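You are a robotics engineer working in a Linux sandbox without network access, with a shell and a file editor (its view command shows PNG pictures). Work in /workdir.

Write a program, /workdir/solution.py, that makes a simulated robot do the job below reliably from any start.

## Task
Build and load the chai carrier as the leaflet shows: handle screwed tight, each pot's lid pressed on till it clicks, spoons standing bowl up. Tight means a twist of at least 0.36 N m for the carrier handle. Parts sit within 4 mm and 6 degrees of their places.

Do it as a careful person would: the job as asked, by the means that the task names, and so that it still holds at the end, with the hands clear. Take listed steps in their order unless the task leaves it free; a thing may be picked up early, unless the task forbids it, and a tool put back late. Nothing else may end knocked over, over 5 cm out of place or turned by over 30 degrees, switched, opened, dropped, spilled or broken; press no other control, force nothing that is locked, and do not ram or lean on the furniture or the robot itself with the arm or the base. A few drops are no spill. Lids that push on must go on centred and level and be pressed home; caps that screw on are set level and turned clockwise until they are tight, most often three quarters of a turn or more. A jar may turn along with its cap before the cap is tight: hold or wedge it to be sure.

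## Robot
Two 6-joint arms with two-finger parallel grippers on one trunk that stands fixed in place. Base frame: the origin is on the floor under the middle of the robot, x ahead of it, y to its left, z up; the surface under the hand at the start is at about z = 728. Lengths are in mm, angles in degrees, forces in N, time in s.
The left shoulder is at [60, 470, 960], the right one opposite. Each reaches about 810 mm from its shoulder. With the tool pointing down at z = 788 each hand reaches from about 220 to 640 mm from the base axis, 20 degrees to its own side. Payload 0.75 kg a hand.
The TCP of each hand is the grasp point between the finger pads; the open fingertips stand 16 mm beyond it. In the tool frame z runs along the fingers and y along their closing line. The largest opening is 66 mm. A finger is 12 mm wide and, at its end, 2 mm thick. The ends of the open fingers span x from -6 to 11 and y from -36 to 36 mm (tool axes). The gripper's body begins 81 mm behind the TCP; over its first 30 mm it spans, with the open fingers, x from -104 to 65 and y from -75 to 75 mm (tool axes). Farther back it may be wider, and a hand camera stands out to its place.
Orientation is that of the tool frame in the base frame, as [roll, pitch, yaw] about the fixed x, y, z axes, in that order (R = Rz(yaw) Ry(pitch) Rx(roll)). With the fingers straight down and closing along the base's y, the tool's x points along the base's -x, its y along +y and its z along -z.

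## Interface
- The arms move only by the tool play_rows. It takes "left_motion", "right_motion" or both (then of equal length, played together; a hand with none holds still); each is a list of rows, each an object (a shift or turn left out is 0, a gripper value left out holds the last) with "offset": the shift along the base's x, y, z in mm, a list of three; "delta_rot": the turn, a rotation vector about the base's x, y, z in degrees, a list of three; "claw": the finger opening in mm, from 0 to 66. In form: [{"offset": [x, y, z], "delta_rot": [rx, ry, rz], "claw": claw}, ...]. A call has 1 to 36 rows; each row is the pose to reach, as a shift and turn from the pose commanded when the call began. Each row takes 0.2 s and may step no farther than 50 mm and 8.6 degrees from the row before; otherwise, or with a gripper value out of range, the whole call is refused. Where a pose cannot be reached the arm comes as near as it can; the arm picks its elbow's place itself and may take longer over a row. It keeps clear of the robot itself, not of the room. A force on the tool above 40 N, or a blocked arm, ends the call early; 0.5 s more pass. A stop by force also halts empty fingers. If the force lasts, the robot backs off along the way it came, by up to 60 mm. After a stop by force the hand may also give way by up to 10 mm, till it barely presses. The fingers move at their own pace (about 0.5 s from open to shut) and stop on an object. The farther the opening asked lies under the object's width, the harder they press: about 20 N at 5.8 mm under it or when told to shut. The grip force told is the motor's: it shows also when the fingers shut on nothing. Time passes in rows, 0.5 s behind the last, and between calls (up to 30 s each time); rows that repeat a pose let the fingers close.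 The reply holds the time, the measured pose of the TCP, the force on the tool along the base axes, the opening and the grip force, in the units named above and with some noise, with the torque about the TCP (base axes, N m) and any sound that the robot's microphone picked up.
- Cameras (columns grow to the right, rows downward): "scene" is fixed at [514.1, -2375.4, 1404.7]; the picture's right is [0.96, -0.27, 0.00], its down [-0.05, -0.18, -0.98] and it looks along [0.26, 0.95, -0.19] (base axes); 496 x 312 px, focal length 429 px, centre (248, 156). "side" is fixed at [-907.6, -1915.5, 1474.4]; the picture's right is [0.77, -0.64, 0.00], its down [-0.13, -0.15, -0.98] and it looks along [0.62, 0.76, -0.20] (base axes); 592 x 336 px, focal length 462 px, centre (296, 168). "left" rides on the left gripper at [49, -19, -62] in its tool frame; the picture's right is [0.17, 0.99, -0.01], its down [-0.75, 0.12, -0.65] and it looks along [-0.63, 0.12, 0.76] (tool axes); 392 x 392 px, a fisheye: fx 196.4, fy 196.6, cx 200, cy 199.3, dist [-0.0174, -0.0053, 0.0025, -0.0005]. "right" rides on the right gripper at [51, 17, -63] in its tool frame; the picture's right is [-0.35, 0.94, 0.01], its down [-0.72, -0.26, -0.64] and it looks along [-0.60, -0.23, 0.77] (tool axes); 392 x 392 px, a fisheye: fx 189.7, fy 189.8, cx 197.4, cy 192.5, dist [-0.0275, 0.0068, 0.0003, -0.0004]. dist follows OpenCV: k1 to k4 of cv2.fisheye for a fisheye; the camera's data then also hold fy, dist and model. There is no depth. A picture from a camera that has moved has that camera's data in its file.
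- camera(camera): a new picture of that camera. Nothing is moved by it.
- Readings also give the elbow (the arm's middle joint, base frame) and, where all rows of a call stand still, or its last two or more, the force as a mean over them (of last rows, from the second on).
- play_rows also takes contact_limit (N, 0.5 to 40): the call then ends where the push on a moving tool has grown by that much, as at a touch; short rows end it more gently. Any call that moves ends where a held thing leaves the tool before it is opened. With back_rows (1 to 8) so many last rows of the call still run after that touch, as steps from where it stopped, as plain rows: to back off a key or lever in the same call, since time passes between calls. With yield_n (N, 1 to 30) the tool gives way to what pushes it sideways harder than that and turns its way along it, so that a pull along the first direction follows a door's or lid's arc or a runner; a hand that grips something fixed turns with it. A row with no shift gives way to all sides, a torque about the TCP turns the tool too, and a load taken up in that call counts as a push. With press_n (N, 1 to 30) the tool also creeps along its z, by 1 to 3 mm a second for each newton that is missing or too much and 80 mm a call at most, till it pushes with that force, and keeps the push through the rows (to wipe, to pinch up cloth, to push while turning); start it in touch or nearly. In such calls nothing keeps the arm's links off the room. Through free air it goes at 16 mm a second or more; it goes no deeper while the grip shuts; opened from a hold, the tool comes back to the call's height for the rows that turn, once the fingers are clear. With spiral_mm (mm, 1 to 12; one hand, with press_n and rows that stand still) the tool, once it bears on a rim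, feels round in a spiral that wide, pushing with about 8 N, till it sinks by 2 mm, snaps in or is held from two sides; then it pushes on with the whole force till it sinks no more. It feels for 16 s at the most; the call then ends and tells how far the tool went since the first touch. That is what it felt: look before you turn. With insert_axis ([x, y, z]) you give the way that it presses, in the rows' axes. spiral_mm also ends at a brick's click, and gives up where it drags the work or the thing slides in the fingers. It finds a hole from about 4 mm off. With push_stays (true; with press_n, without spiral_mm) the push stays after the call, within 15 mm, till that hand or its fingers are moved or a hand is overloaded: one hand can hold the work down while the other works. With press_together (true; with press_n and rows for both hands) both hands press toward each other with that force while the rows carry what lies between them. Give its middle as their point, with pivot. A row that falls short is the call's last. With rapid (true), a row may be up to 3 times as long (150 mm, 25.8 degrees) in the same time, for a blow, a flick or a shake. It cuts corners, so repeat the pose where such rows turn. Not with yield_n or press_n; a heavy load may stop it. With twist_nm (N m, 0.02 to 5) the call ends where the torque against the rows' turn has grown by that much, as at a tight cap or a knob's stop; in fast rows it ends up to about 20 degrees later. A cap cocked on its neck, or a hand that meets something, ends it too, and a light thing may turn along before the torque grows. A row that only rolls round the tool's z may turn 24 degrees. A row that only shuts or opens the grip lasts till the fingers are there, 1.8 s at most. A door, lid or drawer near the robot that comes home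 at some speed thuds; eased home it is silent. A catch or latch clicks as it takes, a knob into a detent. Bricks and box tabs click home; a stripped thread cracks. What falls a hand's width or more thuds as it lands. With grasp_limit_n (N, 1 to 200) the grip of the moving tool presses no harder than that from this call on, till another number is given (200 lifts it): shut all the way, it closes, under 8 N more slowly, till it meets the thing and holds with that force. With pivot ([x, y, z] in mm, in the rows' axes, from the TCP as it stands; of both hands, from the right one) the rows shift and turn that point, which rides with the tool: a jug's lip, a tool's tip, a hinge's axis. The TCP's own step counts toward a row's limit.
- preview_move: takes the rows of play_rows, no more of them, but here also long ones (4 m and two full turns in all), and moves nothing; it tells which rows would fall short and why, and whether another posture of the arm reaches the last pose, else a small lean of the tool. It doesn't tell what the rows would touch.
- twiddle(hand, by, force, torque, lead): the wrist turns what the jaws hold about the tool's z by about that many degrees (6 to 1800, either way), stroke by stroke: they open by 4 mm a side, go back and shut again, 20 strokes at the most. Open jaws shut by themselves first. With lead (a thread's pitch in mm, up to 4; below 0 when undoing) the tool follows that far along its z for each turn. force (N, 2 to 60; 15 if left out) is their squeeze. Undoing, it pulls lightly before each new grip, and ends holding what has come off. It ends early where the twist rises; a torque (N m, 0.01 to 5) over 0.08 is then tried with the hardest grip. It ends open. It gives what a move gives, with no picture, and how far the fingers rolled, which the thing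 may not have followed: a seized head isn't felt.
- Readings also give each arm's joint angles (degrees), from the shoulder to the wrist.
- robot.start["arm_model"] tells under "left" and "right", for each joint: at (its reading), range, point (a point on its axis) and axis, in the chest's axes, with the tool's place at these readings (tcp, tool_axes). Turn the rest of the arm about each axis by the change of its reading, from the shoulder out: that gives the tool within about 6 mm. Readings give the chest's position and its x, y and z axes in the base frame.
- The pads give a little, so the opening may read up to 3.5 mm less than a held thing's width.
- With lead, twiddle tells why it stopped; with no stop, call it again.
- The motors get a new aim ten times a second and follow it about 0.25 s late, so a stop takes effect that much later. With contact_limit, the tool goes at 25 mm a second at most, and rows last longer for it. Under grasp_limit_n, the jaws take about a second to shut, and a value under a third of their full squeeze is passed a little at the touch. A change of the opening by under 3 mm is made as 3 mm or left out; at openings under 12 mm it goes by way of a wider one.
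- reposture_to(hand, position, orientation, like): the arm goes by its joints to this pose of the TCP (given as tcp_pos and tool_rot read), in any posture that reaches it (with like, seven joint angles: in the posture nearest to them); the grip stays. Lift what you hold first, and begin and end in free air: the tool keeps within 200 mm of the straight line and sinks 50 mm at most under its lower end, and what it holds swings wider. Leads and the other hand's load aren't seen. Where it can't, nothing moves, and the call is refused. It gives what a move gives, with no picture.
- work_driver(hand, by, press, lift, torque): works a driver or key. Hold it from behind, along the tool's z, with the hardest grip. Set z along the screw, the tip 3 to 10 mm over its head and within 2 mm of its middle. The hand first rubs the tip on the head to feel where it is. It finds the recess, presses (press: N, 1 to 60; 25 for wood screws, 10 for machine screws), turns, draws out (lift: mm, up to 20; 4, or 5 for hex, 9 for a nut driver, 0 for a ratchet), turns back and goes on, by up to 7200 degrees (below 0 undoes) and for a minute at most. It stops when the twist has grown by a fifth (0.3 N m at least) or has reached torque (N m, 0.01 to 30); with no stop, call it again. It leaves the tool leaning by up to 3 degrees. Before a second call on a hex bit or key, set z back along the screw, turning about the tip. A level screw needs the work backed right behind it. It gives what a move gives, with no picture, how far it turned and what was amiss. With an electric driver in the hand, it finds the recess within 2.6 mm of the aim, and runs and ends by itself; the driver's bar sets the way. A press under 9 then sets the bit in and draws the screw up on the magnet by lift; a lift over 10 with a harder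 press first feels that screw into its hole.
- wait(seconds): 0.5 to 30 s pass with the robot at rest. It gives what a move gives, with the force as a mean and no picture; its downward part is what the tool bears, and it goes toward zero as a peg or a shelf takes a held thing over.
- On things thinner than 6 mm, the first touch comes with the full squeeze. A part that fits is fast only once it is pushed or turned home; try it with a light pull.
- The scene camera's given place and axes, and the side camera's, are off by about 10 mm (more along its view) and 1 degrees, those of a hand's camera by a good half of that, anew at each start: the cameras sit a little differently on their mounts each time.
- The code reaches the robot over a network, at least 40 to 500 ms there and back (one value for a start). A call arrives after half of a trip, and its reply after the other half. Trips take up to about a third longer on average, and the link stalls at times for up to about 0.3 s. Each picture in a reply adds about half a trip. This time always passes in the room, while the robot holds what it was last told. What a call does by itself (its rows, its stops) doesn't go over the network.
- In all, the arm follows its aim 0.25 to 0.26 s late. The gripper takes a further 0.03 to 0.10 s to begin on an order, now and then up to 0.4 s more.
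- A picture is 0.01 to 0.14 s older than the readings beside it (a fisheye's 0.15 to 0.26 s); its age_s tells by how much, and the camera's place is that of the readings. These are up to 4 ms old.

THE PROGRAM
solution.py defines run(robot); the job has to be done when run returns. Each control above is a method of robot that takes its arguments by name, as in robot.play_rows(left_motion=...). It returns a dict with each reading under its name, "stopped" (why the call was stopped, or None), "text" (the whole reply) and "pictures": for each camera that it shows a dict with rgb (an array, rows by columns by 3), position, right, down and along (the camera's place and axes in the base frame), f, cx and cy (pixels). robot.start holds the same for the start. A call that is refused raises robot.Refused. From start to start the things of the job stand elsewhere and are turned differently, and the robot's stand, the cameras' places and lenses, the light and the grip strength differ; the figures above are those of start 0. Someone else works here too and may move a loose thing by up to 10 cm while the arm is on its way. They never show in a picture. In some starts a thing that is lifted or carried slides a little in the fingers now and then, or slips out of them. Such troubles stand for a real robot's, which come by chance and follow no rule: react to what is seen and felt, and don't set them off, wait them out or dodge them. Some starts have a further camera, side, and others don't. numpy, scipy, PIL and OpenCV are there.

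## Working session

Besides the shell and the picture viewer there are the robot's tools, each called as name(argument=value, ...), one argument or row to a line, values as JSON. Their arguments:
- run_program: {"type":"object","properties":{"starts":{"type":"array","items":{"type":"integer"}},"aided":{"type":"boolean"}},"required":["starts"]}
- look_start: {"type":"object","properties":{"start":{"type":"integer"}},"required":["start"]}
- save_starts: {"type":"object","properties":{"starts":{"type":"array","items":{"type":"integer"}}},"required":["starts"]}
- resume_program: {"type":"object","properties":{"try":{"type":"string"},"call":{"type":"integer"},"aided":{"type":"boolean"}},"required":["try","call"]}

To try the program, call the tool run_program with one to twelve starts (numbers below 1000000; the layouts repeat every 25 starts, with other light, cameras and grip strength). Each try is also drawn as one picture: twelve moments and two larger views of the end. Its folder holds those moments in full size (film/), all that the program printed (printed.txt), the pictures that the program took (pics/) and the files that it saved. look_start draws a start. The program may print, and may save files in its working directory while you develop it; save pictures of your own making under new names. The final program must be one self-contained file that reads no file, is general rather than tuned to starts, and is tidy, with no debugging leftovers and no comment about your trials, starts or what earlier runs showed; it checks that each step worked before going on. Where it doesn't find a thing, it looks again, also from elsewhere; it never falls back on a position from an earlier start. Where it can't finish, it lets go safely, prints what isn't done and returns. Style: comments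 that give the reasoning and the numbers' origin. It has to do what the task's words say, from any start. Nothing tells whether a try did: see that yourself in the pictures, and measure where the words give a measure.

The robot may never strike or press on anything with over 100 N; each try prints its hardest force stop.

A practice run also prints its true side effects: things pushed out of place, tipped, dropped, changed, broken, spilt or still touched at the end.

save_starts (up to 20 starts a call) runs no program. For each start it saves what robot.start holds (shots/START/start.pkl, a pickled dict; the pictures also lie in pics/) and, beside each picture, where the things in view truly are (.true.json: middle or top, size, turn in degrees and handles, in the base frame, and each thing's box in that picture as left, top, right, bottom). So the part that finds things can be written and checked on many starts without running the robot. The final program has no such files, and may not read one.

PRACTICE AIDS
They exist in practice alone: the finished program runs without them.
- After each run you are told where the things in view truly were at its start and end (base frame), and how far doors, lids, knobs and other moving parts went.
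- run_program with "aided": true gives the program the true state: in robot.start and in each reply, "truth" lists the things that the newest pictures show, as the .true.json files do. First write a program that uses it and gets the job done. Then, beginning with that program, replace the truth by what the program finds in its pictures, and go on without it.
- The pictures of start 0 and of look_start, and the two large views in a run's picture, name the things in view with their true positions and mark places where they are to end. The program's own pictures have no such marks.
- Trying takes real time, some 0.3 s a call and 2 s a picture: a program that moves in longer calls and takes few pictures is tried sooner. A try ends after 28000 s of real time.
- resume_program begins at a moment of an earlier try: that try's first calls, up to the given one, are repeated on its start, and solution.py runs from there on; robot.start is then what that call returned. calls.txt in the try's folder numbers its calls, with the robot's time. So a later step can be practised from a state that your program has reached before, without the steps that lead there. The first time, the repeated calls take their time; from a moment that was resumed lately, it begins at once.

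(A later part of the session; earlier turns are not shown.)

```bash
cd /workdir && cat src/30_view.py src/35_shapes.py
```

```text
# --------------------------------------------------------------------------------------
# Pictures, and fitting outlines to them.
# --------------------------------------------------------------------------------------
# Fits of the ring plate put the optical axis this far from the told picture centre.
CENTRE_SHIFT = np.array([0.5, 1.0])
# One finger with the jaws shut, in tool axes, as two convex pieces (triangulated from the
# hand cameras): the wedge that ends in the 12 mm tip, and the knuckle behind it.
FINGER = [np.array([[8.1, 0, 16], [-3.7, 0, 16], [8.1, 2.6, 16], [-3.7, 2.6, 16],
                    [19, 3.5, -38], [-5, 3.5, -38], [19, 26, -38], [-5, 26, -38]]),
          np.array([[x, y, z] for y in (3.5, 28) for x, z in
                    ((-5, -38), (19, -38), (24, -44), (24, -52), (17, -75), (-18, -75), (-6, -54))])]
STEP, RIDGE = 0, 1  # an outline shows as a change of colour, or as a thin bright line


def told_pose(picture):
    pose = shift(picture["position"])
    pose[:3, :3] = Rotation.from_matrix(
        np.c_[picture["right"], picture["down"], picture["along"]]).as_matrix()
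    return pose


def sample(image, pixels):
    """Image values at pixel positions (..., 2); zero outside the image."""
    flat = np.float32(pixels).reshape(-1, 2)
    padded = np.pad(flat, ((0, -len(flat) % 1024 or 1024), (0, 0))).reshape(-1, 1024, 2)
    values = cv2.remap(image, padded, None, cv2.INTER_LINEAR)
    return values.reshape(-1, *image.shape[2:])[:len(flat)].reshape(pixels.shape[:-1] + image.shape[2:])


def blur(image, sigma):
    return cv2.GaussianBlur(np.float32(image), (0, 0), sigma)


def finger_pieces(opening):
    return [(piece + opening / 2 * Y) * [1, side, 1] for side in (1, -1) for piece in FINGER]


class View:
    """A picture of a hand camera with the place that it was taken from."""

    def __init__(self, arm, picture):
        self.arm, self.rgb, self.opening = arm, np.asarray(picture["rgb"]), arm.width
        self.focal = np.array([picture["f"], picture["fy"]])
        self.centre = np.array([picture["cx"], picture["cy"]]) + CENTRE_SHIFT
        self.bend = np.r_[np.asarray(picture["dist"])[::-1], 1.0]
        self.q = backward(arm.nominal, told_pose(picture) @ inv(arm.told_mount))[0]
        self.place()

    def place(self):
        """Work out the camera's pose, and which pixels show the room and not the hand."""
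        self.tool = self.arm.true_pose(self.q)
        self.pose = self.tool @ self.arm.mount
        grid = np.stack(np.meshgrid(*map(np.arange, self.rgb.shape[1::-1])), -1)
        radius = norm(grid - self.centre)
        if self.arm.lens_radius is None:  # beyond the lens's circle the picture is black
            lit = blur(self.rgb.max(2), 1.5) > 30
            self.arm.lens_radius = np.percentile(radius[lit], 99.8) - 5
        ahead = self.rays(grid) @ axis_of(self.tool) > -0.08  # the gripper's body is behind
        self.clear = np.uint8((radius < self.arm.lens_radius) & ahead)
        for piece in finger_pieces(self.opening):
            self.clear &= 1 - self.cover(apply(self.tool, piece))

    @property
    def eye(self):
        return origin(self.pose)

    def tone(self):
        """The picture on a scale on which contrast depends little on the light."""
        return np.log(blur(self.rgb, 0.6) + 60)

    def project(self, points):
        p = (points - self.eye) @ self.pose[:3, :3]
        off = norm(p[..., :2]) + 1e-9
        angle = np.arctan2(off, p[..., 2])
        bent = angle * np.polyval(self.bend, np.minimum(angle**2, 2.4))
        return p[..., :2] * (bent / off)[..., None] * self.focal + self.centre

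    def rays(self, pixels):
        flat = (pixels - self.centre) / self.focal
        angle = bent = norm(flat) + 1e-9
        for _ in range(4):
            angle = bent / np.polyval(self.bend, np.minimum(angle**2, 2.4))
        local = np.concatenate([flat * (np.sin(angle) / bent)[..., None], np.cos(angle)[..., None]], -1)
        return local @ self.pose[:3, :3].T

    def cover(self, corners, margin=2):
        """Mask of the pixels that a convex body with these corners hides."""
        a, b = np.triu_indices(len(corners), 1)  # straight edges bulge in a fisheye
        pixels = self.project(np.vstack([corners, (corners[a] + corners[b]) / 2]))
        mask = np.zeros(self.rgb.shape[:2], np.uint8)
        hull = cv2.convexHull(np.int32(pixels.round()))
        cv2.fillConvexPoly(mask, hull, 1)
        return cv2.polylines(mask, [hull], True, 1, 2 * margin) if margin else mask

    def sees(self, points):
        return sample(self.clear, self.project(points)) > 0

    def across(self, points, tangents):
        """Pixels of outline points, and the unit vectors across the outline there."""
        pixels = self.project(points)
        along = unit(self.project(points + 0.1 * tangents) - pixels)
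        return pixels, along[..., ::-1] * [-1, 1]

    def find_edges(self, outline, reach):
        """For each outline point the likeliest edge within `reach` steps across it: its
        place, the direction across (per step), a weight from 0 to 1, and whether the point
        is in view. A step is a pixel, but 0.75 mm at least: no model here is finer."""
        pixels, normal = self.across(outline[:, :3], outline[:, 3:6])
        zoom = np.maximum(1, 0.75 * self.focal[0] / norm(outline[:, :3] - self.eye))[:, None]
        normal = normal * zoom
        steps = np.arange(-reach - 2.5, reach + 2.6, 0.5)
        spots = pixels[:, None] + normal[:, None] * steps[:, None]
        tone, along = self.tone, normal[:, None, ::-1] * [1, -1]
        profile = sum(sample(tone, spots + k * along) for k in (-1, 0, 1)) / 3
        change = norm(profile[:, 5:-3] - profile[:, 3:-5])
        grey = profile.mean(2)
        ridge = grey[:, 4:-4] - np.maximum(grey[:, :-8], grey[:, 8:]) * 0.6 \
            - np.minimum(grey[:, :-8], grey[:, 8:]) * 0.4
        strength = np.where(outline[:, 6:7] == RIDGE, ridge, change)
        steps = steps[4:-4]
        before, here, after = strength[:, :-2], strength[:, 1:-1], strength[:, 2:]
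        free = sample(self.clear, spots)[:, 5:-5] > 0
        peak = (here >= before) & (here >= after) & free
        merit = peak * np.sqrt(np.maximum(here, 0)) * np.exp(-0.5 * (steps[1:-1] / reach)**2)
        best = np.arange(len(pixels)), merit.argmax(1)
        curve = before[best] - 2 * here[best] + after[best] - 1e-9
        offset = steps[best[1] + 1] + 0.25 * np.clip((before[best] - after[best]) / curve, -1, 1)
        # Grain alone gives about 0.02; a proper edge gives 0.1 or more.
        weight = peak[best] * np.clip((here[best] - 0.02) / 0.06, 0, 1)
        visible = free[:, free.shape[1] // 2]
        return pixels + normal * offset[:, None], normal / zoom**2, weight * visible, visible

    def from_above(self, grid, height):
        """The tone and the clear mask as they would lie on a level plane."""
        pixels = self.project(grid + height * Z)
        return sample(self.tone, pixels), sample(self.clear, pixels)


def ring(centre, radius, count, kind=STEP):
    """Outline of a level circle. An outline has a row (point, tangent, kind) per point."""
    out = heading(np.arange(count) * 360 / count)
    return np.c_[centre + radius * out, np.cross(Z, out), np.full(count, kind)]


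def edge(a, b, count, kind=STEP):
    a, b = np.asarray(a, float), np.asarray(b, float)
    part = (np.arange(count)[:, None] + 0.5) / count
    return np.c_[a + (b - a) * part, np.tile(unit(b - a), (count, 1)), np.full(count, kind)]


def rectangle(half_x, half_y, height, spacing=8):
    corners = [np.array([i * half_x, j * half_y, height]) for i, j in ((1, 1), (-1, 1), (-1, -1), (1, -1))]
    return np.vstack([edge(a, b, int(norm(b - a) / spacing) + 1)
                      for a, b in zip(corners, corners[1:] + corners[:1])])


def placed(pose, outline):
    return np.c_[apply(pose, outline[:, :3]), outline[:, 3:6] @ pose[:3, :3].T, outline[:, 6:]]


class Fit:
    """The pose at which a thing's outline lies on the edges in some views.

    outline(eye) gives the outline in the thing's own axes as seen from there. `slack` is
    how far the pose may plausibly be off the guess, along and about the axes of `about`.
    `share` tells how much of the visible outline found an edge within a pixel."""

    def __init__(self, outline, guess, views, slack, reaches=(6, 4, 3, 2, 2), screens=(), about=None):
        offset = np.eye(4) if about is None else inv(about) @ guess
        root = np.array([untwist(n) for n in offset @ NUDGES[1:] @ inv(offset)]) / 0.01 / np.maximum(slack, 0.01)
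        prior = root @ root.T
        self.pose = guess
        for reach in reaches:
            slopes, misses, weights, seen = [], [], [], []
            for view in views:
                local = outline(apply(inv(self.pose), view.eye))
                points = placed(self.pose, local)
                found, normal, weight, visible = view.find_edges(points, reach)
                for screen in screens:
                    visible = visible & ~screen.hides(points[:, :3], view.eye)
                nudged = self.pose @ NUDGES
                miss = ((view.project(apply(nudged, local[:, :3])) - found) * normal).sum(-1)
                slopes.append((miss[1:] - miss[0]).T / 0.01)
                misses.append(miss[0])
                weights.append(weight * visible)
                seen.append(visible)
            slope, miss, weight, seen = map(np.concatenate, (slopes, misses, weights, seen))
            drift, step = untwist(inv(guess) @ self.pose), np.zeros(6)
            for scale in np.array([1, 0.6, 0.4, 0.3, 0.3]) * reach:
                # Neighbouring points err together, so each counts as good to 1 px only.
                trust = weight / (1 + ((miss + slope @ step) / scale)**2)**2
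                self.firmness = slope.T @ (slope * trust[:, None])
                step = -np.linalg.solve(self.firmness + prior, slope.T @ (trust * miss) + prior @ drift)
            self.pose = self.pose @ twist(step)
        self.count, self.in_view = int(seen.sum()), seen.mean()
        self.share = float(weight @ (np.abs(miss + slope @ step) < 1)) / max(self.count, 1)
        self.doubt = np.sqrt(np.diag(np.linalg.inv(self.firmness + prior)))


NUDGES = np.array([twist(v) for v in np.vstack([np.zeros(6), 0.01 * np.eye(6)])])


def level_grid(x_range, y_range, cell):
    xs, ys = np.meshgrid(np.arange(*x_range, cell), np.arange(*y_range, cell), indexing="ij")
    return np.dstack([xs, ys, 0 * xs]).astype(float)


def edge_field(tone, clear, sigma=1.0, floor=0.03):
    """Edge direction at each pixel as (cos, sin) of twice its angle, scaled by a strength
    that saturates at 1, so that dark-on-light and light-on-dark count alike."""
    tone = blur(tone, sigma)
    d0, d1 = np.gradient(tone, axis=(0, 1))
    a, b, c = (d0 * d0).sum(2), (d1 * d1).sum(2), (d0 * d1).sum(2)
    clear = cv2.erode(np.uint8(clear), np.ones((3, 3)))
    return np.float32(np.dstack([a - b, 2 * c]) * (clear / (a + b + floor**2))[..., None])


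def circle_score(field, radius):
    """How much of a circle of that radius (cells) about each cell lies on edges along it."""
    span = np.arange(-int(radius) - 3, int(radius) + 4)
    i, j = np.meshgrid(span, span, indexing="ij")
    band = np.exp(-0.5 * (np.hypot(i, j) - radius)**2)
    angle = 2 * np.arctan2(j, i)
    return sum(cv2.filter2D(field[..., k], -1, np.float32(band * wave(angle) / band.sum()),
                            borderType=cv2.BORDER_CONSTANT) for k, wave in enumerate((np.cos, np.sin)))


# --------------------------------------------------------------------------------------
# The parts. All sizes were measured in close pictures of the hand cameras.
# --------------------------------------------------------------------------------------
def box(xs, ys, zs):
    return np.c_[tuple(combos(xs, ys, zs))]


def spheres(points, radius):
    return np.c_[points, np.broadcast_to(radius, len(points))]


def rod(a, b, radius, spacing):
    return spheres(np.linspace(a, b, int(norm(np.subtract(b, a)) / spacing) + 2), radius)


@functools.lru_cache(maxsize=200)
def hull_faces(corners):
    return np.unique(ConvexHull(np.reshape(corners, (-1, 3))).equations.round(4), axis=0)


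def faces_of(piece):
    return hull_faces(tuple(piece.ravel().tolist()))


def lathe(*sections):
    """Cones on the z axis from (bottom, top, radius) or (bottom, top, radius, top radius)."""
    return [(s[0] * Z, s[1] * Z, s[2], s[-1]) for s in sections]


class Shape:
    """A solid of cones, boxes and ovals in its own axes, with z = 0 at its foot. It gives
    its outline for the cameras, convex pieces for when it is carried, and spheres for when
    it is in the way."""

    def __init__(self, cones=(), boxes=(), ovals=(), lines=(), spacing=4.0, see_through=False):
        self.cones, self.ovals, self.spacing, self.see_through = cones, ovals, spacing, see_through
        self.pieces, lines, balls = [], list(lines), []
        ends = [(*point, radius) for a, b, ra, rb in cones for point, radius in ((a, ra), (b, rb))]
        for a, b, ra, rb in cones:
            rims = [(frame(point, b - a, Y), radius) for point, radius in ((a, ra), (b, rb))]
            self.pieces.append(np.vstack([placed(at, ring(0, r, 14))[:, :3] for at, r in rims]))
            for at, r in rims:
                balls += [spheres(placed(at, ring(0, k * r, int(k * r * 0.7) + 3))[:, :3], 0.3) for k in (1, 0.6)]
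                if not see_through and ends.count((*origin(at), r)) == 1:  # not a smooth joint
                    lines.append(placed(at, ring(0, r, int(5 * r / spacing) + 6)))
            part = np.linspace(0, 1, int(norm(b - a) / 8) + 3)[1:-1]
            balls.append(spheres(a + np.outer(part, b - a), np.minimum(
                ra + part * (rb - ra), np.minimum(part, 1 - part) * norm(b - a))))
        for xs, ys, zs in boxes:
            corners = box(xs, ys, zs)
            self.pieces.append(corners)
            lines += [edge(a, b, int(norm(b - a) / spacing / 2) + 1)
                      for i, a in enumerate(corners) for b in corners[:i] if np.sum(a != b) == 1]
            balls.append(spheres(box(*[np.linspace(hi, lo, int((hi - lo) / spacing / 2.7) + 1)
                                       for lo, hi in (xs, ys, zs)]), 0.3))
        for centre, radii in ovals:
            self.pieces.append(centre + radii * unit(box(*[(-1, 0, 1)] * 3)))
            balls.append(spheres(self.pieces[-1], 0.5))
        self.lines, self.spheres = np.vstack(lines), np.vstack(balls)
        self.faces = [faces_of(piece) for piece in self.pieces]
        self.corners = np.vstack(self.pieces)
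        self.middle = (self.corners.min(0) + self.corners.max(0)) / 2
        self.size = norm(self.corners - self.middle).max()

    def outline(self, eye):
        """The edges and contours that can be seen from a point."""
        lines = [self.lines]
        for a, b, ra, rb in self.cones:
            at = frame(a, b - a, eye - a)
            away, _, height = apply(inv(at), eye)
            facing = (ra + (rb - ra) * height / norm(b - a)) / away
            if abs(facing) < 0.95:
                for out in heading(np.degrees(np.arccos(facing)) * np.array([1, -1])) @ at[:3, :3].T:
                    lines.append(edge(a + ra * out, b + rb * out, int(norm(b - a) / self.spacing) + 2))
        for centre, radii in self.ovals:
            circle = placed(frame(0 * Z, (eye - centre) / radii, X + Y + Z), ring(0, 1, 30))
            lines.append(np.c_[centre + circle[:, :3] * radii, unit(circle[:, 3:6] * radii), circle[:, 6]])
        lines = np.vstack(lines)
        return lines[~self.hides(lines[:, :3] + 0.3 * unit(eye - lines[:, :3]), eye, -0.1)]

    def hides(self, points, eye, margin):
        """Which of the points lie behind this solid, grown by a margin."""
        hidden = np.zeros(len(points), bool)
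        for faces in [] if self.see_through else self.faces:
            near = points @ faces[:, :3].T + faces[:, 3] - margin
            fall = near - (faces[:, :3] @ eye + faces[:, 3] - margin) + 1e-9
            enters = np.where(fall > 0, near / fall, 0).max(1).clip(0)
            hidden |= enters < np.where(fall < 0, near / fall, 1).min(1).clip(max=1)
        return hidden


# The ring plate and the base have x along their length; the plate has z = 0 on its top.
BIG_HOLES = box((-128, -50, 50, 128), (40, -40), [0])
PIN_HOLES = box((-89, 89), [0], [0])
SPOON_HOLES = box([0], (58, -58), [0])
HOLE_RADIUS = 25.7
PLATE_OUTLINE = np.vstack([ring(c, HOLE_RADIUS, 28) for c in BIG_HOLES]
                          + [ring(c, 3.9, 8) for c in (*PIN_HOLES, 0 * Z)]
                          + [ring(c, 3.4, 8) for c in SPOON_HOLES] + [rectangle(162.2, 74.2, 0)])
# Heights above the table: the plate's top on its wooden rest, and the parts of the carrier.
PLATE_REST, TRAY_FLOOR, PLATE_SEAT, PIN_TOP, STUD_TOP = 19.0, 4.0, 41.0, 48.0, 56.0
LEANING = turn(0, -20)  # a leaflet
BAR_HEIGHT = 132.5  # the axis of the handle's wooden bar above its socket's mouth


class Perforated(Shape):
    """The ring plate: thin, and things show through its holes."""

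    def outline(self, eye):
        return PLATE_OUTLINE

    def hides(self, points, eye, margin):
        crossing = points + (eye - points) * (points[:, 2:] / (points[:, 2:] - eye[2] + 1e-9))
        return ((points[:, 2] * eye[2] < -np.abs(eye[2])) & np.all(np.abs(crossing) < [163, 75, 1], 1)
                & (cdist(crossing, BIG_HOLES).min(1) > HOLE_RADIUS - margin))


SHAPES = {
    "plate": Perforated(boxes=[((-162, 162), (-74, 74), (-3, 0))]),
    "base": Shape(lathe((TRAY_FLOOR, STUD_TOP - 0.5, 3.8))
                  + [(at + a, at + b, ra, rb) for at in PIN_HOLES
                     for a, b, ra, rb in lathe((TRAY_FLOOR, 38, 7), (38, PIN_TOP, 3))]
                  + [(at + TRAY_FLOOR * Z, at + 19 * Z, 8.5, 8.5) for at in SPOON_HOLES],
                  boxes=[((-165, 165), (-77, 77), (0, 10))]),
    "sleeve": Shape(lathe((0, 34, 11)), lines=[ring(34 * Z, 4.6, 10)], spacing=3),
    "handle": Shape(lathe((0, 20, 12.3), (20, 26, 12.2, 4.5), (26, BAR_HEIGHT - 8, 4.5))
                    + [(x0 * X + BAR_HEIGHT * Z, x1 * X + BAR_HEIGHT * Z, r0, r1)
                       for x0, x1, r0, r1 in ((-40, -14, 7, 9.3), (-14, 14, 9.3, 9.3), (14, 40, 9.3, 7))]),
    "glass": Shape(lathe((0, 85, 21, 28.5)), spacing=9, see_through=True,
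                   lines=[ring(85 * Z, 27.7, 44, RIDGE), ring(7 * Z, 20, 16, RIDGE), ring(1 * Z, 20, 20, RIDGE)]),
    "pot": Shape(lathe((0, 70, 24.9)), lines=[ring(70 * Z, 22.9, 30)]),
    "lid": Shape(lathe((0, 11, 28), (11, 22, 6), (22, 27, 8))),
    "spoon": Shape(lathe((0, 86, 2.2, 2.6)), ovals=[(102 * Z, np.array([12, 3, 18]))],
                   lines=[ring(0, 2.2, 40)]),  # its tip is small, but counts much
    # Not parts of the carrier: the plate's rest, and the block that the spoons stand in.
    "rest": Shape(boxes=[((-95, -83), (-69, 69), (0, 16)), ((83, 95), (-69, 69), (0, 16)),
                         ((-84, 84), (-6, 6), (0, 6))]),
    "block": Shape(boxes=[((-40, 40), (-22, 22), (6, 36)), ((-100, 40), (-30, 30), (0, 6))], spacing=3),
    # Only in the way: the tiffin's bowls, and the leaflets, which lean back over their feet.
    "bowl": Shape(lathe((0, 52, 50)), spacing=6),
    "leaflet": Shape(boxes=[((-206, 206), (0, 3), (0, 300))], spacing=9,
                     lines=[placed(inv(LEANING), edge([x, 0, 1], [x, 150, 1], 16)) for x in (-207, 207)]),
}
BLOCK_HOLES = box((-22, 22), [0], [6])


class Thing:
    """A part with its pose on the table; while an arm holds it, that arm knows the pose."""

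    def __init__(self, name, pose):
        self.name, self.kind = name, name.split()[-1]
        self.shape, self.pose = SHAPES[self.kind], pose
        self.seat = None  # once it is fitted: its pose in the axes of the base

    @property
    def middle(self):
        return apply(self.pose, self.shape.middle)

    @property
    def stands_in_hole(self):
        return self.kind == "spoon" and lean(self.pose) < 20

    def spheres(self):
        return spheres(apply(self.pose, self.shape.spheres[:, :3]), self.shape.spheres[:, 3])

    def takes_up(self, point, margin):
        """Whether it stands on that spot of the table."""
        local = apply(inv(self.pose), np.r_[point[:2], self.middle[2]])
        if self.kind == "base":
            local[2] = TRAY_FLOOR
        return any(np.all(faces[:, :3] @ local + faces[:, 3] < margin) for faces in self.shape.faces)

    def hides(self, points, eye):
        """Which points it hides from the eye."""
        rays = unit(points - eye)
        if norm(np.cross(rays, self.middle - eye)).min() > self.shape.size:
            return np.zeros(len(points), bool)
        return self.shape.hides(apply(inv(self.pose), points), apply(inv(self.pose), eye), 1.0)
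```

```bash
cd /workdir && cat src/50_room.py src/55_survey.py src/90_run.py src/dev.py
```

```text
# --------------------------------------------------------------------------------------
# What stands where, and ways through it.
# --------------------------------------------------------------------------------------
# The rest of the hand in tool axes, as convex pieces (from the task's figures and from
# pictures of one hand by the other): the fingers' rail, the wrist, the bracket on its back.
HAND_BODY = [box((-30, 25), (-75, 75), (-76, -102)), box((-32, 28), (-30, 30), (-100, -215)),
             box((-104, -30), (-23, 23), (-88, -137))]
CAMERA_BODY = box((-14, 14), (-14, 14), (3, -20))  # in the camera's axes
# The robot's own deck, where rows are cut short: it ends at x = 180 and z = 840.
DECK = np.vstack([rod([x, -600, 820], [x, 600, 820], 21, 15) for x in (160, 125)]
                 + [spheres(box([100], (-470, 470), [860]), 70)])
# A way leaves each of its ends by one of these steps aside, and then by one of the rises.
SIDESTEPS = [0 * Z, *[far * heading(angle) + 15 * Z for far in (35, 75) for angle in range(0, 360, 45)]]
RISES = (0, 50, 100, 160, 220)


def hand_pieces(arm):
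    return HAND_BODY + [apply(arm.told_mount, CAMERA_BODY)]


def clearance(poses, pieces, obstacles, floor=-np.inf):
    """Least gap between the convex pieces, at each of the poses, and the spheres or the
    floor. Gaps over 30 mm are not told apart."""
    gap = np.full(len(poses), 30.0)
    for piece in pieces if len(poses) else []:
        corners = apply(poses, piece)
        gap = np.minimum(gap, corners[..., 2].min(1) - floor)
        reach = obstacles[:, 3:] + 30
        near = obstacles[np.all((obstacles[:, :3] + reach > corners.min((0, 1)))
                                & (obstacles[:, :3] - reach < corners.max((0, 1))), 1)]
        apart = cdist(corners.mean(1), near[:, :3]) - near[:, 3] - norm(piece - piece.mean(0)).max()
        i, j = np.nonzero(apart < gap[:, None])
        local = np.einsum("nij,ni->nj", poses[i, :3, :3], near[j, :3] - origin(poses)[i])
        faces = faces_of(piece)
        np.minimum.at(gap, i, (local @ faces[:, :3].T + faces[:, 3]).max(1) - near[j, 3])
    return gap


class Room:
    """The table and everything on it, as spheres that the hands keep away from."""

    def __init__(self, robot):
        self.arms = [Arm(robot, "left"), Arm(robot, "right")]
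        self.table = TABLE_ABOUT
        # Till the table has been surveyed, nothing goes lower than the tallest part stands.
        self.floor = TABLE_ABOUT + 160
        self.centre = None  # the spot of the table where the ring plate lay
        self.ground = None  # the sides of the patch of table that the parts stood on
        self.things, self.fixtures = [], [DECK]
        self.wanted = dict(STOCK)  # how many of each thing there have to be
        self.homes = {}  # where the things stood that are moved only for a while
        self.in_work = None  # the thing that was handled last
        self.failed = []  # tool poses at which something went wrong

    def all(self, name):
        return [thing for thing in self.things if thing.name == name]

    def one(self, name):
        if not self.all(name):
            raise Trouble(f"the {name} is nowhere to be seen")
        return self.all(name)[0]

    def loose(self, name):
        return [thing for thing in self.all(name) if thing.seat is None]

    def carrier(self):
        return [thing for thing in self.things if thing.seat is not None or thing.kind == "base"]

    def nearest_arm(self, point):
        return min(self.arms, key=lambda arm: norm(origin(arm.shoulder) - point))

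    def resting(self):
        return [thing for thing in self.things if all(thing is not arm.held for arm in self.arms)]

    def other(self, arm):
        return self.arms[arm is self.arms[0]]

    def obstacles(self, ignore=()):
        return np.vstack([t.spheres() for t in self.resting() if t not in ignore] + self.fixtures)

    def body_of(self, arm):
        """An arm's hand, forearm and load, as an obstacle to the other arm."""
        wrist = apply(arm.pose, -HAND * Z)
        parts = [spheres(apply(arm.pose, np.vstack(finger_pieces(arm.width) + hand_pieces(arm))), 12),
                 rod(apply(arm.pose, -70 * Z), wrist, 35, 25), rod(wrist, arm.reply[arm.side + "_elbow"], 45, 40)]
        if arm.held:
            arm.held.pose = arm.pose @ arm.in_hand
            parts.append(arm.held.spheres())
        return np.vstack(parts)

    def home(self, arm):
        """Out to the arm's own side, high over the table and out of the other's way."""
        return arm.solve(aimed(origin(arm.nominal) + [300, -60 * arm.sign, 50], -12 * arm.sign, 10))[0]

    def raised(self, arm, q, rise):
        """The way straight up from a posture, drawn in toward the shoulder where it must be."""
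        pose = arm.true_pose(q)
        for back in (0, 0.3, 0.6, 1.0) if rise else ():
            path = arm.straight(shift(rise * (Z - back * heading(arm.outward(origin(pose))))) @ pose, q, 20)
            if path is not None:
                return path
        return []

    def route(self, arm, goal):
        """Motor angles that lead to a posture without touching anything, or None."""
        pieces = finger_pieces(arm.width) + hand_pieces(arm)
        if arm.held:
            pieces += [apply(arm.in_hand, piece) for piece in arm.held.shape.pieces]
        obstacles = np.vstack([self.obstacles(), self.body_of(self.other(arm))])
        ends = arm.true_pose(np.array([arm.q, goal]))
        end_gaps = clearance(ends, pieces, obstacles, self.floor)

        def lack(path):
            """How much of its safe distance a path lacks at the worst; 1 is a touch."""
            path = np.array(path)
            poses = arm.true_pose(np.vstack([path, (path[1:] + path[:-1]) / 2]))
            if np.abs(np.diff(path, axis=0)).max(initial=0) > 31 or self.spills(arm, poses):
                return np.inf
            # 22 mm allows for sag and cut corners; near the ends, what they leave will do.
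            away = cdist(origin(poses), origin(ends))
            need = np.minimum(22, (np.minimum(end_gaps - 2, 10) + 0.12 * np.maximum(away - 40, 0)).min(1))
            # Away from the ends, stay over the glasses too: one may have been moved.
            aside = cdist(origin(poses)[:, :2], origin(ends)[:, :2]).min(1)
            floor = np.maximum(self.floor, self.table + 80 * (aside > 80))
            return max(0, ((need - clearance(poses, pieces, obstacles, floor)) / np.maximum(need, 5)).max())

        def exits(q, steps):
            """The best way out to each height."""
            legs = [[q] + leg for step in steps
                    for leg in [arm.straight(shift(step) @ arm.true_pose(q), q, 12)] if leg]
            legs = [leg for leg in legs if lack(leg) < 0.6] or [[q]]
            return [min((leg + self.raised(arm, leg[-1], rise) for leg in legs), key=lack) for rise in RISES]

        best = (0.6, None)
        for steps, via in ((SIDESTEPS[:1], []), (SIDESTEPS, []), (SIDESTEPS, [self.home(arm)])):
            if not via:
                lasts = exits(goal, steps)
                pairs = [(first, last[::-1]) for first in exits(arm.q, steps) for last in lasts]
            for path, last in sorted(pairs, key=lambda pair: len(pair[0] + pair[1])):
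                for q in via + last[:1]:
                    path = path + self.sweep(arm, path[-1], q)
                path = path + last[1:]
                best = min(best, (lack(path), path[1:]), key=lambda pair: pair[0])
                if best[0] < 0.1:
                    return best[1]
        note('tight route', best[0])  #DEV
        return best[1]

    def spills(self, arm, poses):
        return arm.held and arm.held.kind == "pot" and \
            lean(poses @ arm.in_hand).max() > lean(arm.pose @ arm.in_hand) + 12

    def sweep(self, arm, start, goal):
        """Evenly from one posture to another, with an open pot kept upright if possible."""
        count = int(np.max(np.abs(goal - start) / [3.5, 3.5, 4.5, 7, 6, 7])) + 1
        path = np.linspace(start, goal, count + 1)[1:]
        if arm.held and arm.held.kind == "pot":
            for q in path[:-1]:
                pose = arm.true_pose(q)
                righting = np.degrees(np.cross(axis_of(pose @ arm.in_hand), Z)) @ pose[:3, :3]
                upright, ok = arm.solve(pose @ twist(np.r_[0, 0, 0, righting]))
                if ok:
                    q[:] = upright
        return list(path)

    def travel(self, arm, goal):
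        path = self.route(arm, goal)
        if path is None:
            raise Trouble(f"no free way for the {arm.side} arm")
        arm.extra_trail *= 0.7
        stopped = arm.follow(path)
        if stopped:
            raise Trouble(f"the {arm.side} arm was stopped on its way: {stopped}")
        arm.fix_command()

    def is_parked(self, arm):
        return norm(origin(arm.pose) - origin(arm.true_pose(self.home(arm)))) < 30

    def park(self, arm):
        if not self.is_parked(arm):
            self.travel(arm, self.home(arm))

    def look_at(self, arm, point, swing=0, tilt=5, away=210):
        """Take a picture of a spot, from about `away` with the least tilt that the arm can
        reach. Gives it in a list, which is empty if there is no way there."""
        if not self.other(arm).held:
            self.park(self.other(arm))
        for more in (0, 50, 100):
            tilts = np.arange(tilt, 62, 4.0)
            q, ok = arm.solve(aimed(point, arm.outward(point) + swing, tilts)
                              @ shift(np.outer(away + more + tilts, [0.08, 0, -1])))
            for goal in q[ok][:4:3]:
                if clearance(arm.true_pose(goal[None]), finger_pieces(arm.width) + hand_pieces(arm),
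                             self.obstacles(), self.floor) > 12 and self.route(arm, goal) is not None:
                    self.travel(arm, goal)
                    return [arm.look()]
        return []


# --------------------------------------------------------------------------------------
# Keeping track of the things.
# --------------------------------------------------------------------------------------
# What the job needs, the easiest to tell first, since each rules out its spot for the rest.
STOCK = {"plate": 1, "base": 1, "glass": 6, "block": 1, "green lid": 1, "white lid": 1,
         "green pot": 1, "white pot": 1, "handle": 1, "sleeve": 1, "spoon": 2}
CROSSWISE = np.arange(-135, -45, 1.2)  # the turns of what is laid out facing the robot
# Spots that each arm looks at on its side: ahead of the plate's rest and to the side of it,
# the least tilt of the hand, and how far it swings round from its straight way there.
SURVEY = [(170, 70, 25, 0), (300, 200, 25, -35), (350, 250, 30, 0), (320, 280, 25, 35), (300, 370, 20, 0),
          (150, 370, 10, 0), (160, 240, 15, 0), (10, 230, 5, 0), (0, 360, 5, 0)]


def survey(room, swing=0):
    """Pictures of the whole working area."""
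    views = []
    for arm in room.arms[::-1]:
        for ahead, aside, tilt, more in SURVEY:
            views += room.look_at(arm, room.centre + [ahead, aside * arm.sign, 0], swing + more * arm.sign, tilt)
    return views


def map_clutter(room, views):
    """What has no part in the job: two leaflets at the back, and to the right two bowls,
    beyond which stands a tiffin frame some 230 mm tall."""
    def around(kind, xs, ys, count, yaws=None):
        grid = level_grid(xs, ys, CELL) + room.centre * [1, 1, 0]
        return [Thing(kind, pose) for score, pose in
                guesses(kind, RESTS[kind][0], views, grid, room.table, count, yaws) if score > 0.15]

    bowls = around("bowl", (-50, 480), (-720, -340), 2)
    room.things += bowls + around("leaflet", (200, 620), (-400, 400), 1, CROSSWISE) \
        + around("leaflet", (180, 720), (-1000, -300), 1, CROSSWISE)
    for bowl in bowls:
        room.fixtures.append(spheres(bowl.middle + box((-60, 0, 60), [-130], (0, 60, 120, 180)), 45))


def whole_table(room):
    return level_grid((-200, 520), (-620, 500), CELL) + room.centre * [1, 1, 0]


def patch(spot, half):
    return level_grid((-half, half), (-half, half), CELL) + spot * [1, 1, 0]


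def take_stock(room, views, grid, ways=1):
    """Search the views for whatever is missing. Gives the names that stay missing."""
    for name, count in room.wanted.items():
        lack = count - len(room.all(name))
        if lack and name == "spoon" and room.all("block"):
            room.things += standing_spoons(room.one("block"), views, room.table, room.resting(), lack)
            lack = (count - len(room.all(name))) * (ways > 1)
        if lack:
            room.things += search(name, views, grid, room.table, room.resting(), ways + (name == "handle"), lack,
                                  CROSSWISE if name in ("plate", "base", "block") else None)
    return [name for name, count in room.wanted.items() if len(room.all(name)) < count]


def prepare(room):
    """Calibrate the arms and find the things, from other sides too if some are hidden."""
    room.things, room.fixtures = [], [DECK]
    room.things.append(Thing("plate", calibrate(room)))
    views = survey(room)
    map_clutter(room, views)
    for swing in (35, -35, None):
        missing = take_stock(room, views, whole_table(room))
        note('missing', missing, stock_errors(room))  #DEV
        if not missing or swing is None:
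            break
        views += survey(room, swing)
    room.one("base")
    room.ground = ConvexHull(np.vstack([apply(thing.pose, thing.shape.corners)[:, :2]
                                        for thing in room.things if thing.name in STOCK])).equations
    room.floor = room.table


def level(pose, height):
    """The pose set level at a height."""
    return shift([*origin(pose)[:2], height]) @ turn(2, bearing(axis_of(pose, 0)))


def move_carrier(room, pose):
    room.one("base").pose = pose
    for thing in room.things:
        if thing.seat is not None:
            thing.pose = pose @ thing.seat


def locate_carrier(room, views, spot=0 * Z):
    """Measure the carrier anew, by the ring plate once that is on. Whatever calibration has
    left over is taken up so that the given spot of the carrier comes out right."""
    base, plate = room.one("base"), room.one("plate")
    part, seat = (base, np.eye(4)) if plate.seat is None else (plate, plate.seat)
    guess = level(base.pose, room.table)
    fit = Fit(part.shape.outline, guess @ seat, views, (8, 8, 2, 0.4, 0.4, 3), (8, 6, 4, 3, 2, 2),
              [thing for thing in room.things if thing is not part], guess @ shift(spot))
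    pose = fit.pose @ inv(seat) @ shift(spot)
    note('carrier', fit.share, fit.count, untwist(inv(guess @ shift(spot)) @ pose))  #DEV
    if fit.share > 0.5 and fit.count > 50:
        move_carrier(room, level(pose, origin(pose)[2]) @ shift(-spot))
        return True
    return False


def find_carrier(room):
    """Look at the carrier, and search round about if it has been moved."""
    base = room.one("base")
    views = look_round(room, base.middle, (0,))
    if views and not locate_carrier(room, views):
        name, rise = ("base", 0) if room.one("plate").seat is None else ("plate", PLATE_SEAT - PLATE_REST)
        views += look_round(room, base.middle, (-35, 35))
        for found in search(name, views, patch(base.middle, 320), room.table + rise, [], yaws=CROSSWISE):
            move_carrier(room, level(found.pose, room.table))


def look_round(room, spot, swings=(-35, 0, 35)):
    spot = np.r_[spot[:2], room.table + 20]
    return [view for swing in swings for view in room.look_at(room.nearest_arm(spot), spot, swing, 20)]


def look_again(room, everywhere):
    """After trouble: find anew the thing that was being handled, near its last spot or else
    anywhere, standing or lying. Till then the hands keep above all that may have moved."""
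    thing, views = room.in_work, []
    room.floor = room.table + 110
    try:
        find_carrier(room)
        if thing in room.things and thing.seat is None:
            views = look_round(room, thing.middle)
            lost = [thing] + (room.all("block") + room.loose("spoon")) * (thing.kind == "spoon")
            room.things = [other for other in room.things if other not in lost]
            take_stock(room, views, patch(thing.middle, 130 + thing.shape.size), 2)
        if everywhere or any(len(room.all(name)) < count for name, count in room.wanted.items()):
            views += survey(room, 25 * (-1)**len(room.failed))
            room.things = [other for other in room.things if other in room.carrier() or other.name not in room.wanted
                           or refit(other, views, room.resting()).merit > 1]
            take_stock(room, views, whole_table(room), 2)
        note('looked again', stock_errors(room))  #DEV
    finally:
        room.floor = room.table


def set_aside(room, arm):
    """Put what is held back where it came from, or else on any free spot."""
    thing = arm.held
    turns = ANY_TURN if thing.kind in ROUND else HALF_TURN
    spots = arm.taken_from[None]
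    if thing.kind not in ("plate", "spoon"):  # these two go nowhere but on their rest or block
        spots = spots[clearance(spots, thing.shape.pieces, room.obstacles()) > 0]
        spots = np.vstack([spots, free_spots(room, thing, room.obstacles())])
    put_down(room, arm, best_place(room, arm, (spots[:, None] @ turns).reshape(-1, 4, 4)))


def clear_hands(room):
    """Let go of everything without dropping it, and take the hands away."""
    for arm in sorted(room.arms, key=lambda arm: bool(arm.held and arm.held.seat is None)):
        for _ in range(3):
            try:
                if arm.held and arm.held.seat is None:
                    set_aside(room, arm)
                elif not room.is_parked(arm):
                    release(arm)
                room.park(arm)
                break
            except Trouble as trouble:
                print(f"While clearing the {arm.side} hand: {trouble}.")
                room.failed.append(arm.pose)


TRIES = 5


def attempt(robot, room, what, step, *args):
    """Do a step; after trouble, let go, see how things stand now, and try again."""
    for tries in range(TRIES):
        try:
            if tries and room.ground is not None:
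                look_again(room, everywhere=tries > 1)
            step(room, *args)
            checkpoint(room)  #DEV
            room.failed = []
            return True
        except (Trouble, robot.Refused) as trouble:
            print(f"Trouble with {what}: {trouble}.")
            note('TROUBLE at', '>'.join(f.name for f in traceback.extract_tb(trouble.__traceback__)[1:]))  #DEV
            room.failed += [arm.pose for arm in room.arms if not room.is_parked(arm)]
            clear_hands(room)
    return False


def run(robot):
    room = Room(robot)
    steps = [("the parts found", prepare)] + STEPS
    room, steps = resume(robot, room, steps)  #DEV
    while steps and attempt(robot, room, *steps[0]):
        steps.pop(0)
    if len(steps) > 1 and room.homes and attempt(robot, room, *steps[-1]):  # tidy up all the same
        steps.pop()
    clear_hands(room)
    print("Not done: " + "; ".join(step[0] for step in steps) + "." if steps else "The carrier is built and loaded.")
# ---------------- development only ----------------
import pickle, time, traceback, sys, io
np.set_printoptions(precision=1, suppress=True, linewidth=220)
DEV = {'views': [], 'calls': 0, 'log': [], 'truth': {}, 'clock': 0, 'rec': []}
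def _fmt(a): return round(float(a), 2) if isinstance(a, (float, np.floating)) else a
def note(*a): print(f"[{DEV['calls']}/{len(DEV['views'])}]", *map(_fmt, a))
def record(tag, *a): DEV['rec'].append((tag, DEV['calls'], len(DEV['views']), a))
class Spy:
    def __init__(s, robot): s._r = robot; s.start = robot.start; s.Refused = robot.Refused
    def __getattr__(s, name):
        f = getattr(s._r, name)
        def call(**kw):
            r = f(**kw); DEV['calls'] += 1
            DEV.update({k: v for k, v in r.items() if k.endswith(('_tcp_pos', '_grip_force'))})
            if 'truth' in r:
                for t in r['truth']:
                    old = [o for o in DEV['truth'] if o['name'] == t['name'] and all(norm(np.subtract(o['centre'], n['centre'])) > 9 for n in r['truth'] if n['name'] == t['name'])]
                    d = [round(norm(np.subtract(DEV[a + '_tcp_pos'], t['centre']))) for a in ('left', 'right')]
                    held = any(DEV[a + '_grip_force'] > 5 and k < (130 + 120 * ('tow' in [f.name for f in traceback.extract_stack()])) for a, k in zip(('left', 'right'), d))
                    if old and not held and not DEV.get('quiet') and all(norm(np.subtract(o['centre'], t['centre'])) > 9 for o in DEV['truth'] if o['name'] == t['name']):
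                        note('!!MOVED', t['name'], old[0]['centre'], t['centre'], t['tilt'], 'hands', d)
                DEV['truth'] = r['truth']
            DEV['clock'] = r.get('clock', DEV['clock'])
            DEV['log'].append((DEV['calls'], name, kw, {k: v for k, v in r.items() if k not in ('pictures',)}))
            extra = {k: v for k, v in r.items() if not k.startswith(('left_', 'right_', 'chest', 'head', 'left joints', 'right joints')) and k not in ('text', 'truth', 'pictures', 'clock', 'taken', 'stops so far') and v}
            if extra: note('   robot says', extra)
            return r
        return call
_look = Arm.look
def _devlook(self):
    v = _look(self); v.index = len(DEV['views']); v.truth = DEV['truth']; v.call = DEV['calls']; DEV['views'].append(v); return v
Arm.look = _devlook
_follow = Arm.follow
def _devfollow(self, path, **o):
    q0 = self.q.copy(); r = _follow(self, path, **o)
    record('follow', self.side, q0, np.array(path), self.q.copy(), self.aim(), self.sense.copy(), self.command_known, r, getattr(self.held, 'name', None)); return r
Arm.follow = _devfollow
def feel(a): return np.r_[a.reply[a.side + '_wrist_force']], 100 * np.r_[a.reply[a.side + '_torque']], a.width, a.reply[a.side + '_grip_force']
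View.__getstate__ = lambda s: {k: v for k, v in s.__dict__.items() if k != 'tone'}
class _P(pickle.Pickler):
    def persistent_id(s, o):
        if isinstance(o, Spy): return 'ROBOT'
        if isinstance(o, type) and globals().get(o.__name__) is o and o.__module__ == Arm.__module__: return o.__name__
def dump(name, obj):
    with open(name, 'wb') as f: _P(f).dump(obj)
def load(name, robot=None):
    class U(pickle.Unpickler):
        def persistent_load(s, pid): return robot if pid == 'ROBOT' else globals()[pid]
    return U(open(name, 'rb')).load()
RESUME = None
DEV['step'] = 0
def checkpoint(room):
    dump(f'ck_{DEV["step"]}.pkl', (DEV['calls'], room)); note('CHECKPOINT', DEV['step'], 'clock', DEV['clock']); DEV['step'] += 1
    if DEV['step'] > DEV.get('last', 99): raise SystemExit
def resume(robot, room, steps):
    if not RESUME: return room, steps
    DEV['calls'], room = load(f'/workdir/runs/{RESUME[0]}/ck_{RESUME[1]}.pkl', robot); DEV['step'] = RESUME[1] + 1
    if isinstance(room, tuple): room = room[0]; room.homes = {'rest': room.rest_home, 'base': room.base_home}; room.wanted = dict(STOCK, rest=1); room.in_work = None
    for t in room.things: t.shape = SHAPES[t.kind]
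    return room, steps[DEV['step']:]
def rel(name, spot=None):
    "true pose relative to the base"
    b = true('base')
    if not b: return None
    b = b[0]; B = shift([*b['centre'][:2], b['foot_top_z'][0]]) @ turn(2, wrap(b['yaw'] + 90, 180) - 90)
    r = [(apply(inv(B), t['centre'])[:2], t['foot_top_z'][0] - b['foot_top_z'][0], t['tilt']) for t in true(name) if t['name'].endswith(name)]
    return [x for x in r if spot is None or norm(x[0] - np.array(spot)[:2]) < 30]
def stock_errors(room):
    out = []
    for t in room.things:
        T = [x for x in DEV['truth'] if x['name'].endswith(t.kind) and (t.name == t.kind or t.name.split()[0] in x['name'])]
        e = min([norm((t.middle - x['centre'])[:2]) for x in T], default=0)
        if e > 10: out.append((t.name, t.middle, round(e)))
    return out
def true(name): return [t for t in DEV['truth'] if name in t['name']]
def tsay(name): return [(t['centre'], t['yaw'], t['tilt']) for t in true(name)]
_run = run
def run(robot):
    t0 = time.time(); DEV['truth'] = robot.start.get('truth', {})
    if RESUME: Room.__init__ = lambda *a: None
    try: _run(Spy(robot))
    except SystemExit: pass
    except Exception: print(traceback.format_exc())
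    finally:
        dump('views.pkl', DEV['views']); dump('log.pkl', DEV['log']); dump('rec.pkl', DEV['rec'])
        print('real', round(time.time() - t0), 'cpu', round(time.process_time())); print(' ' * 3000)
```

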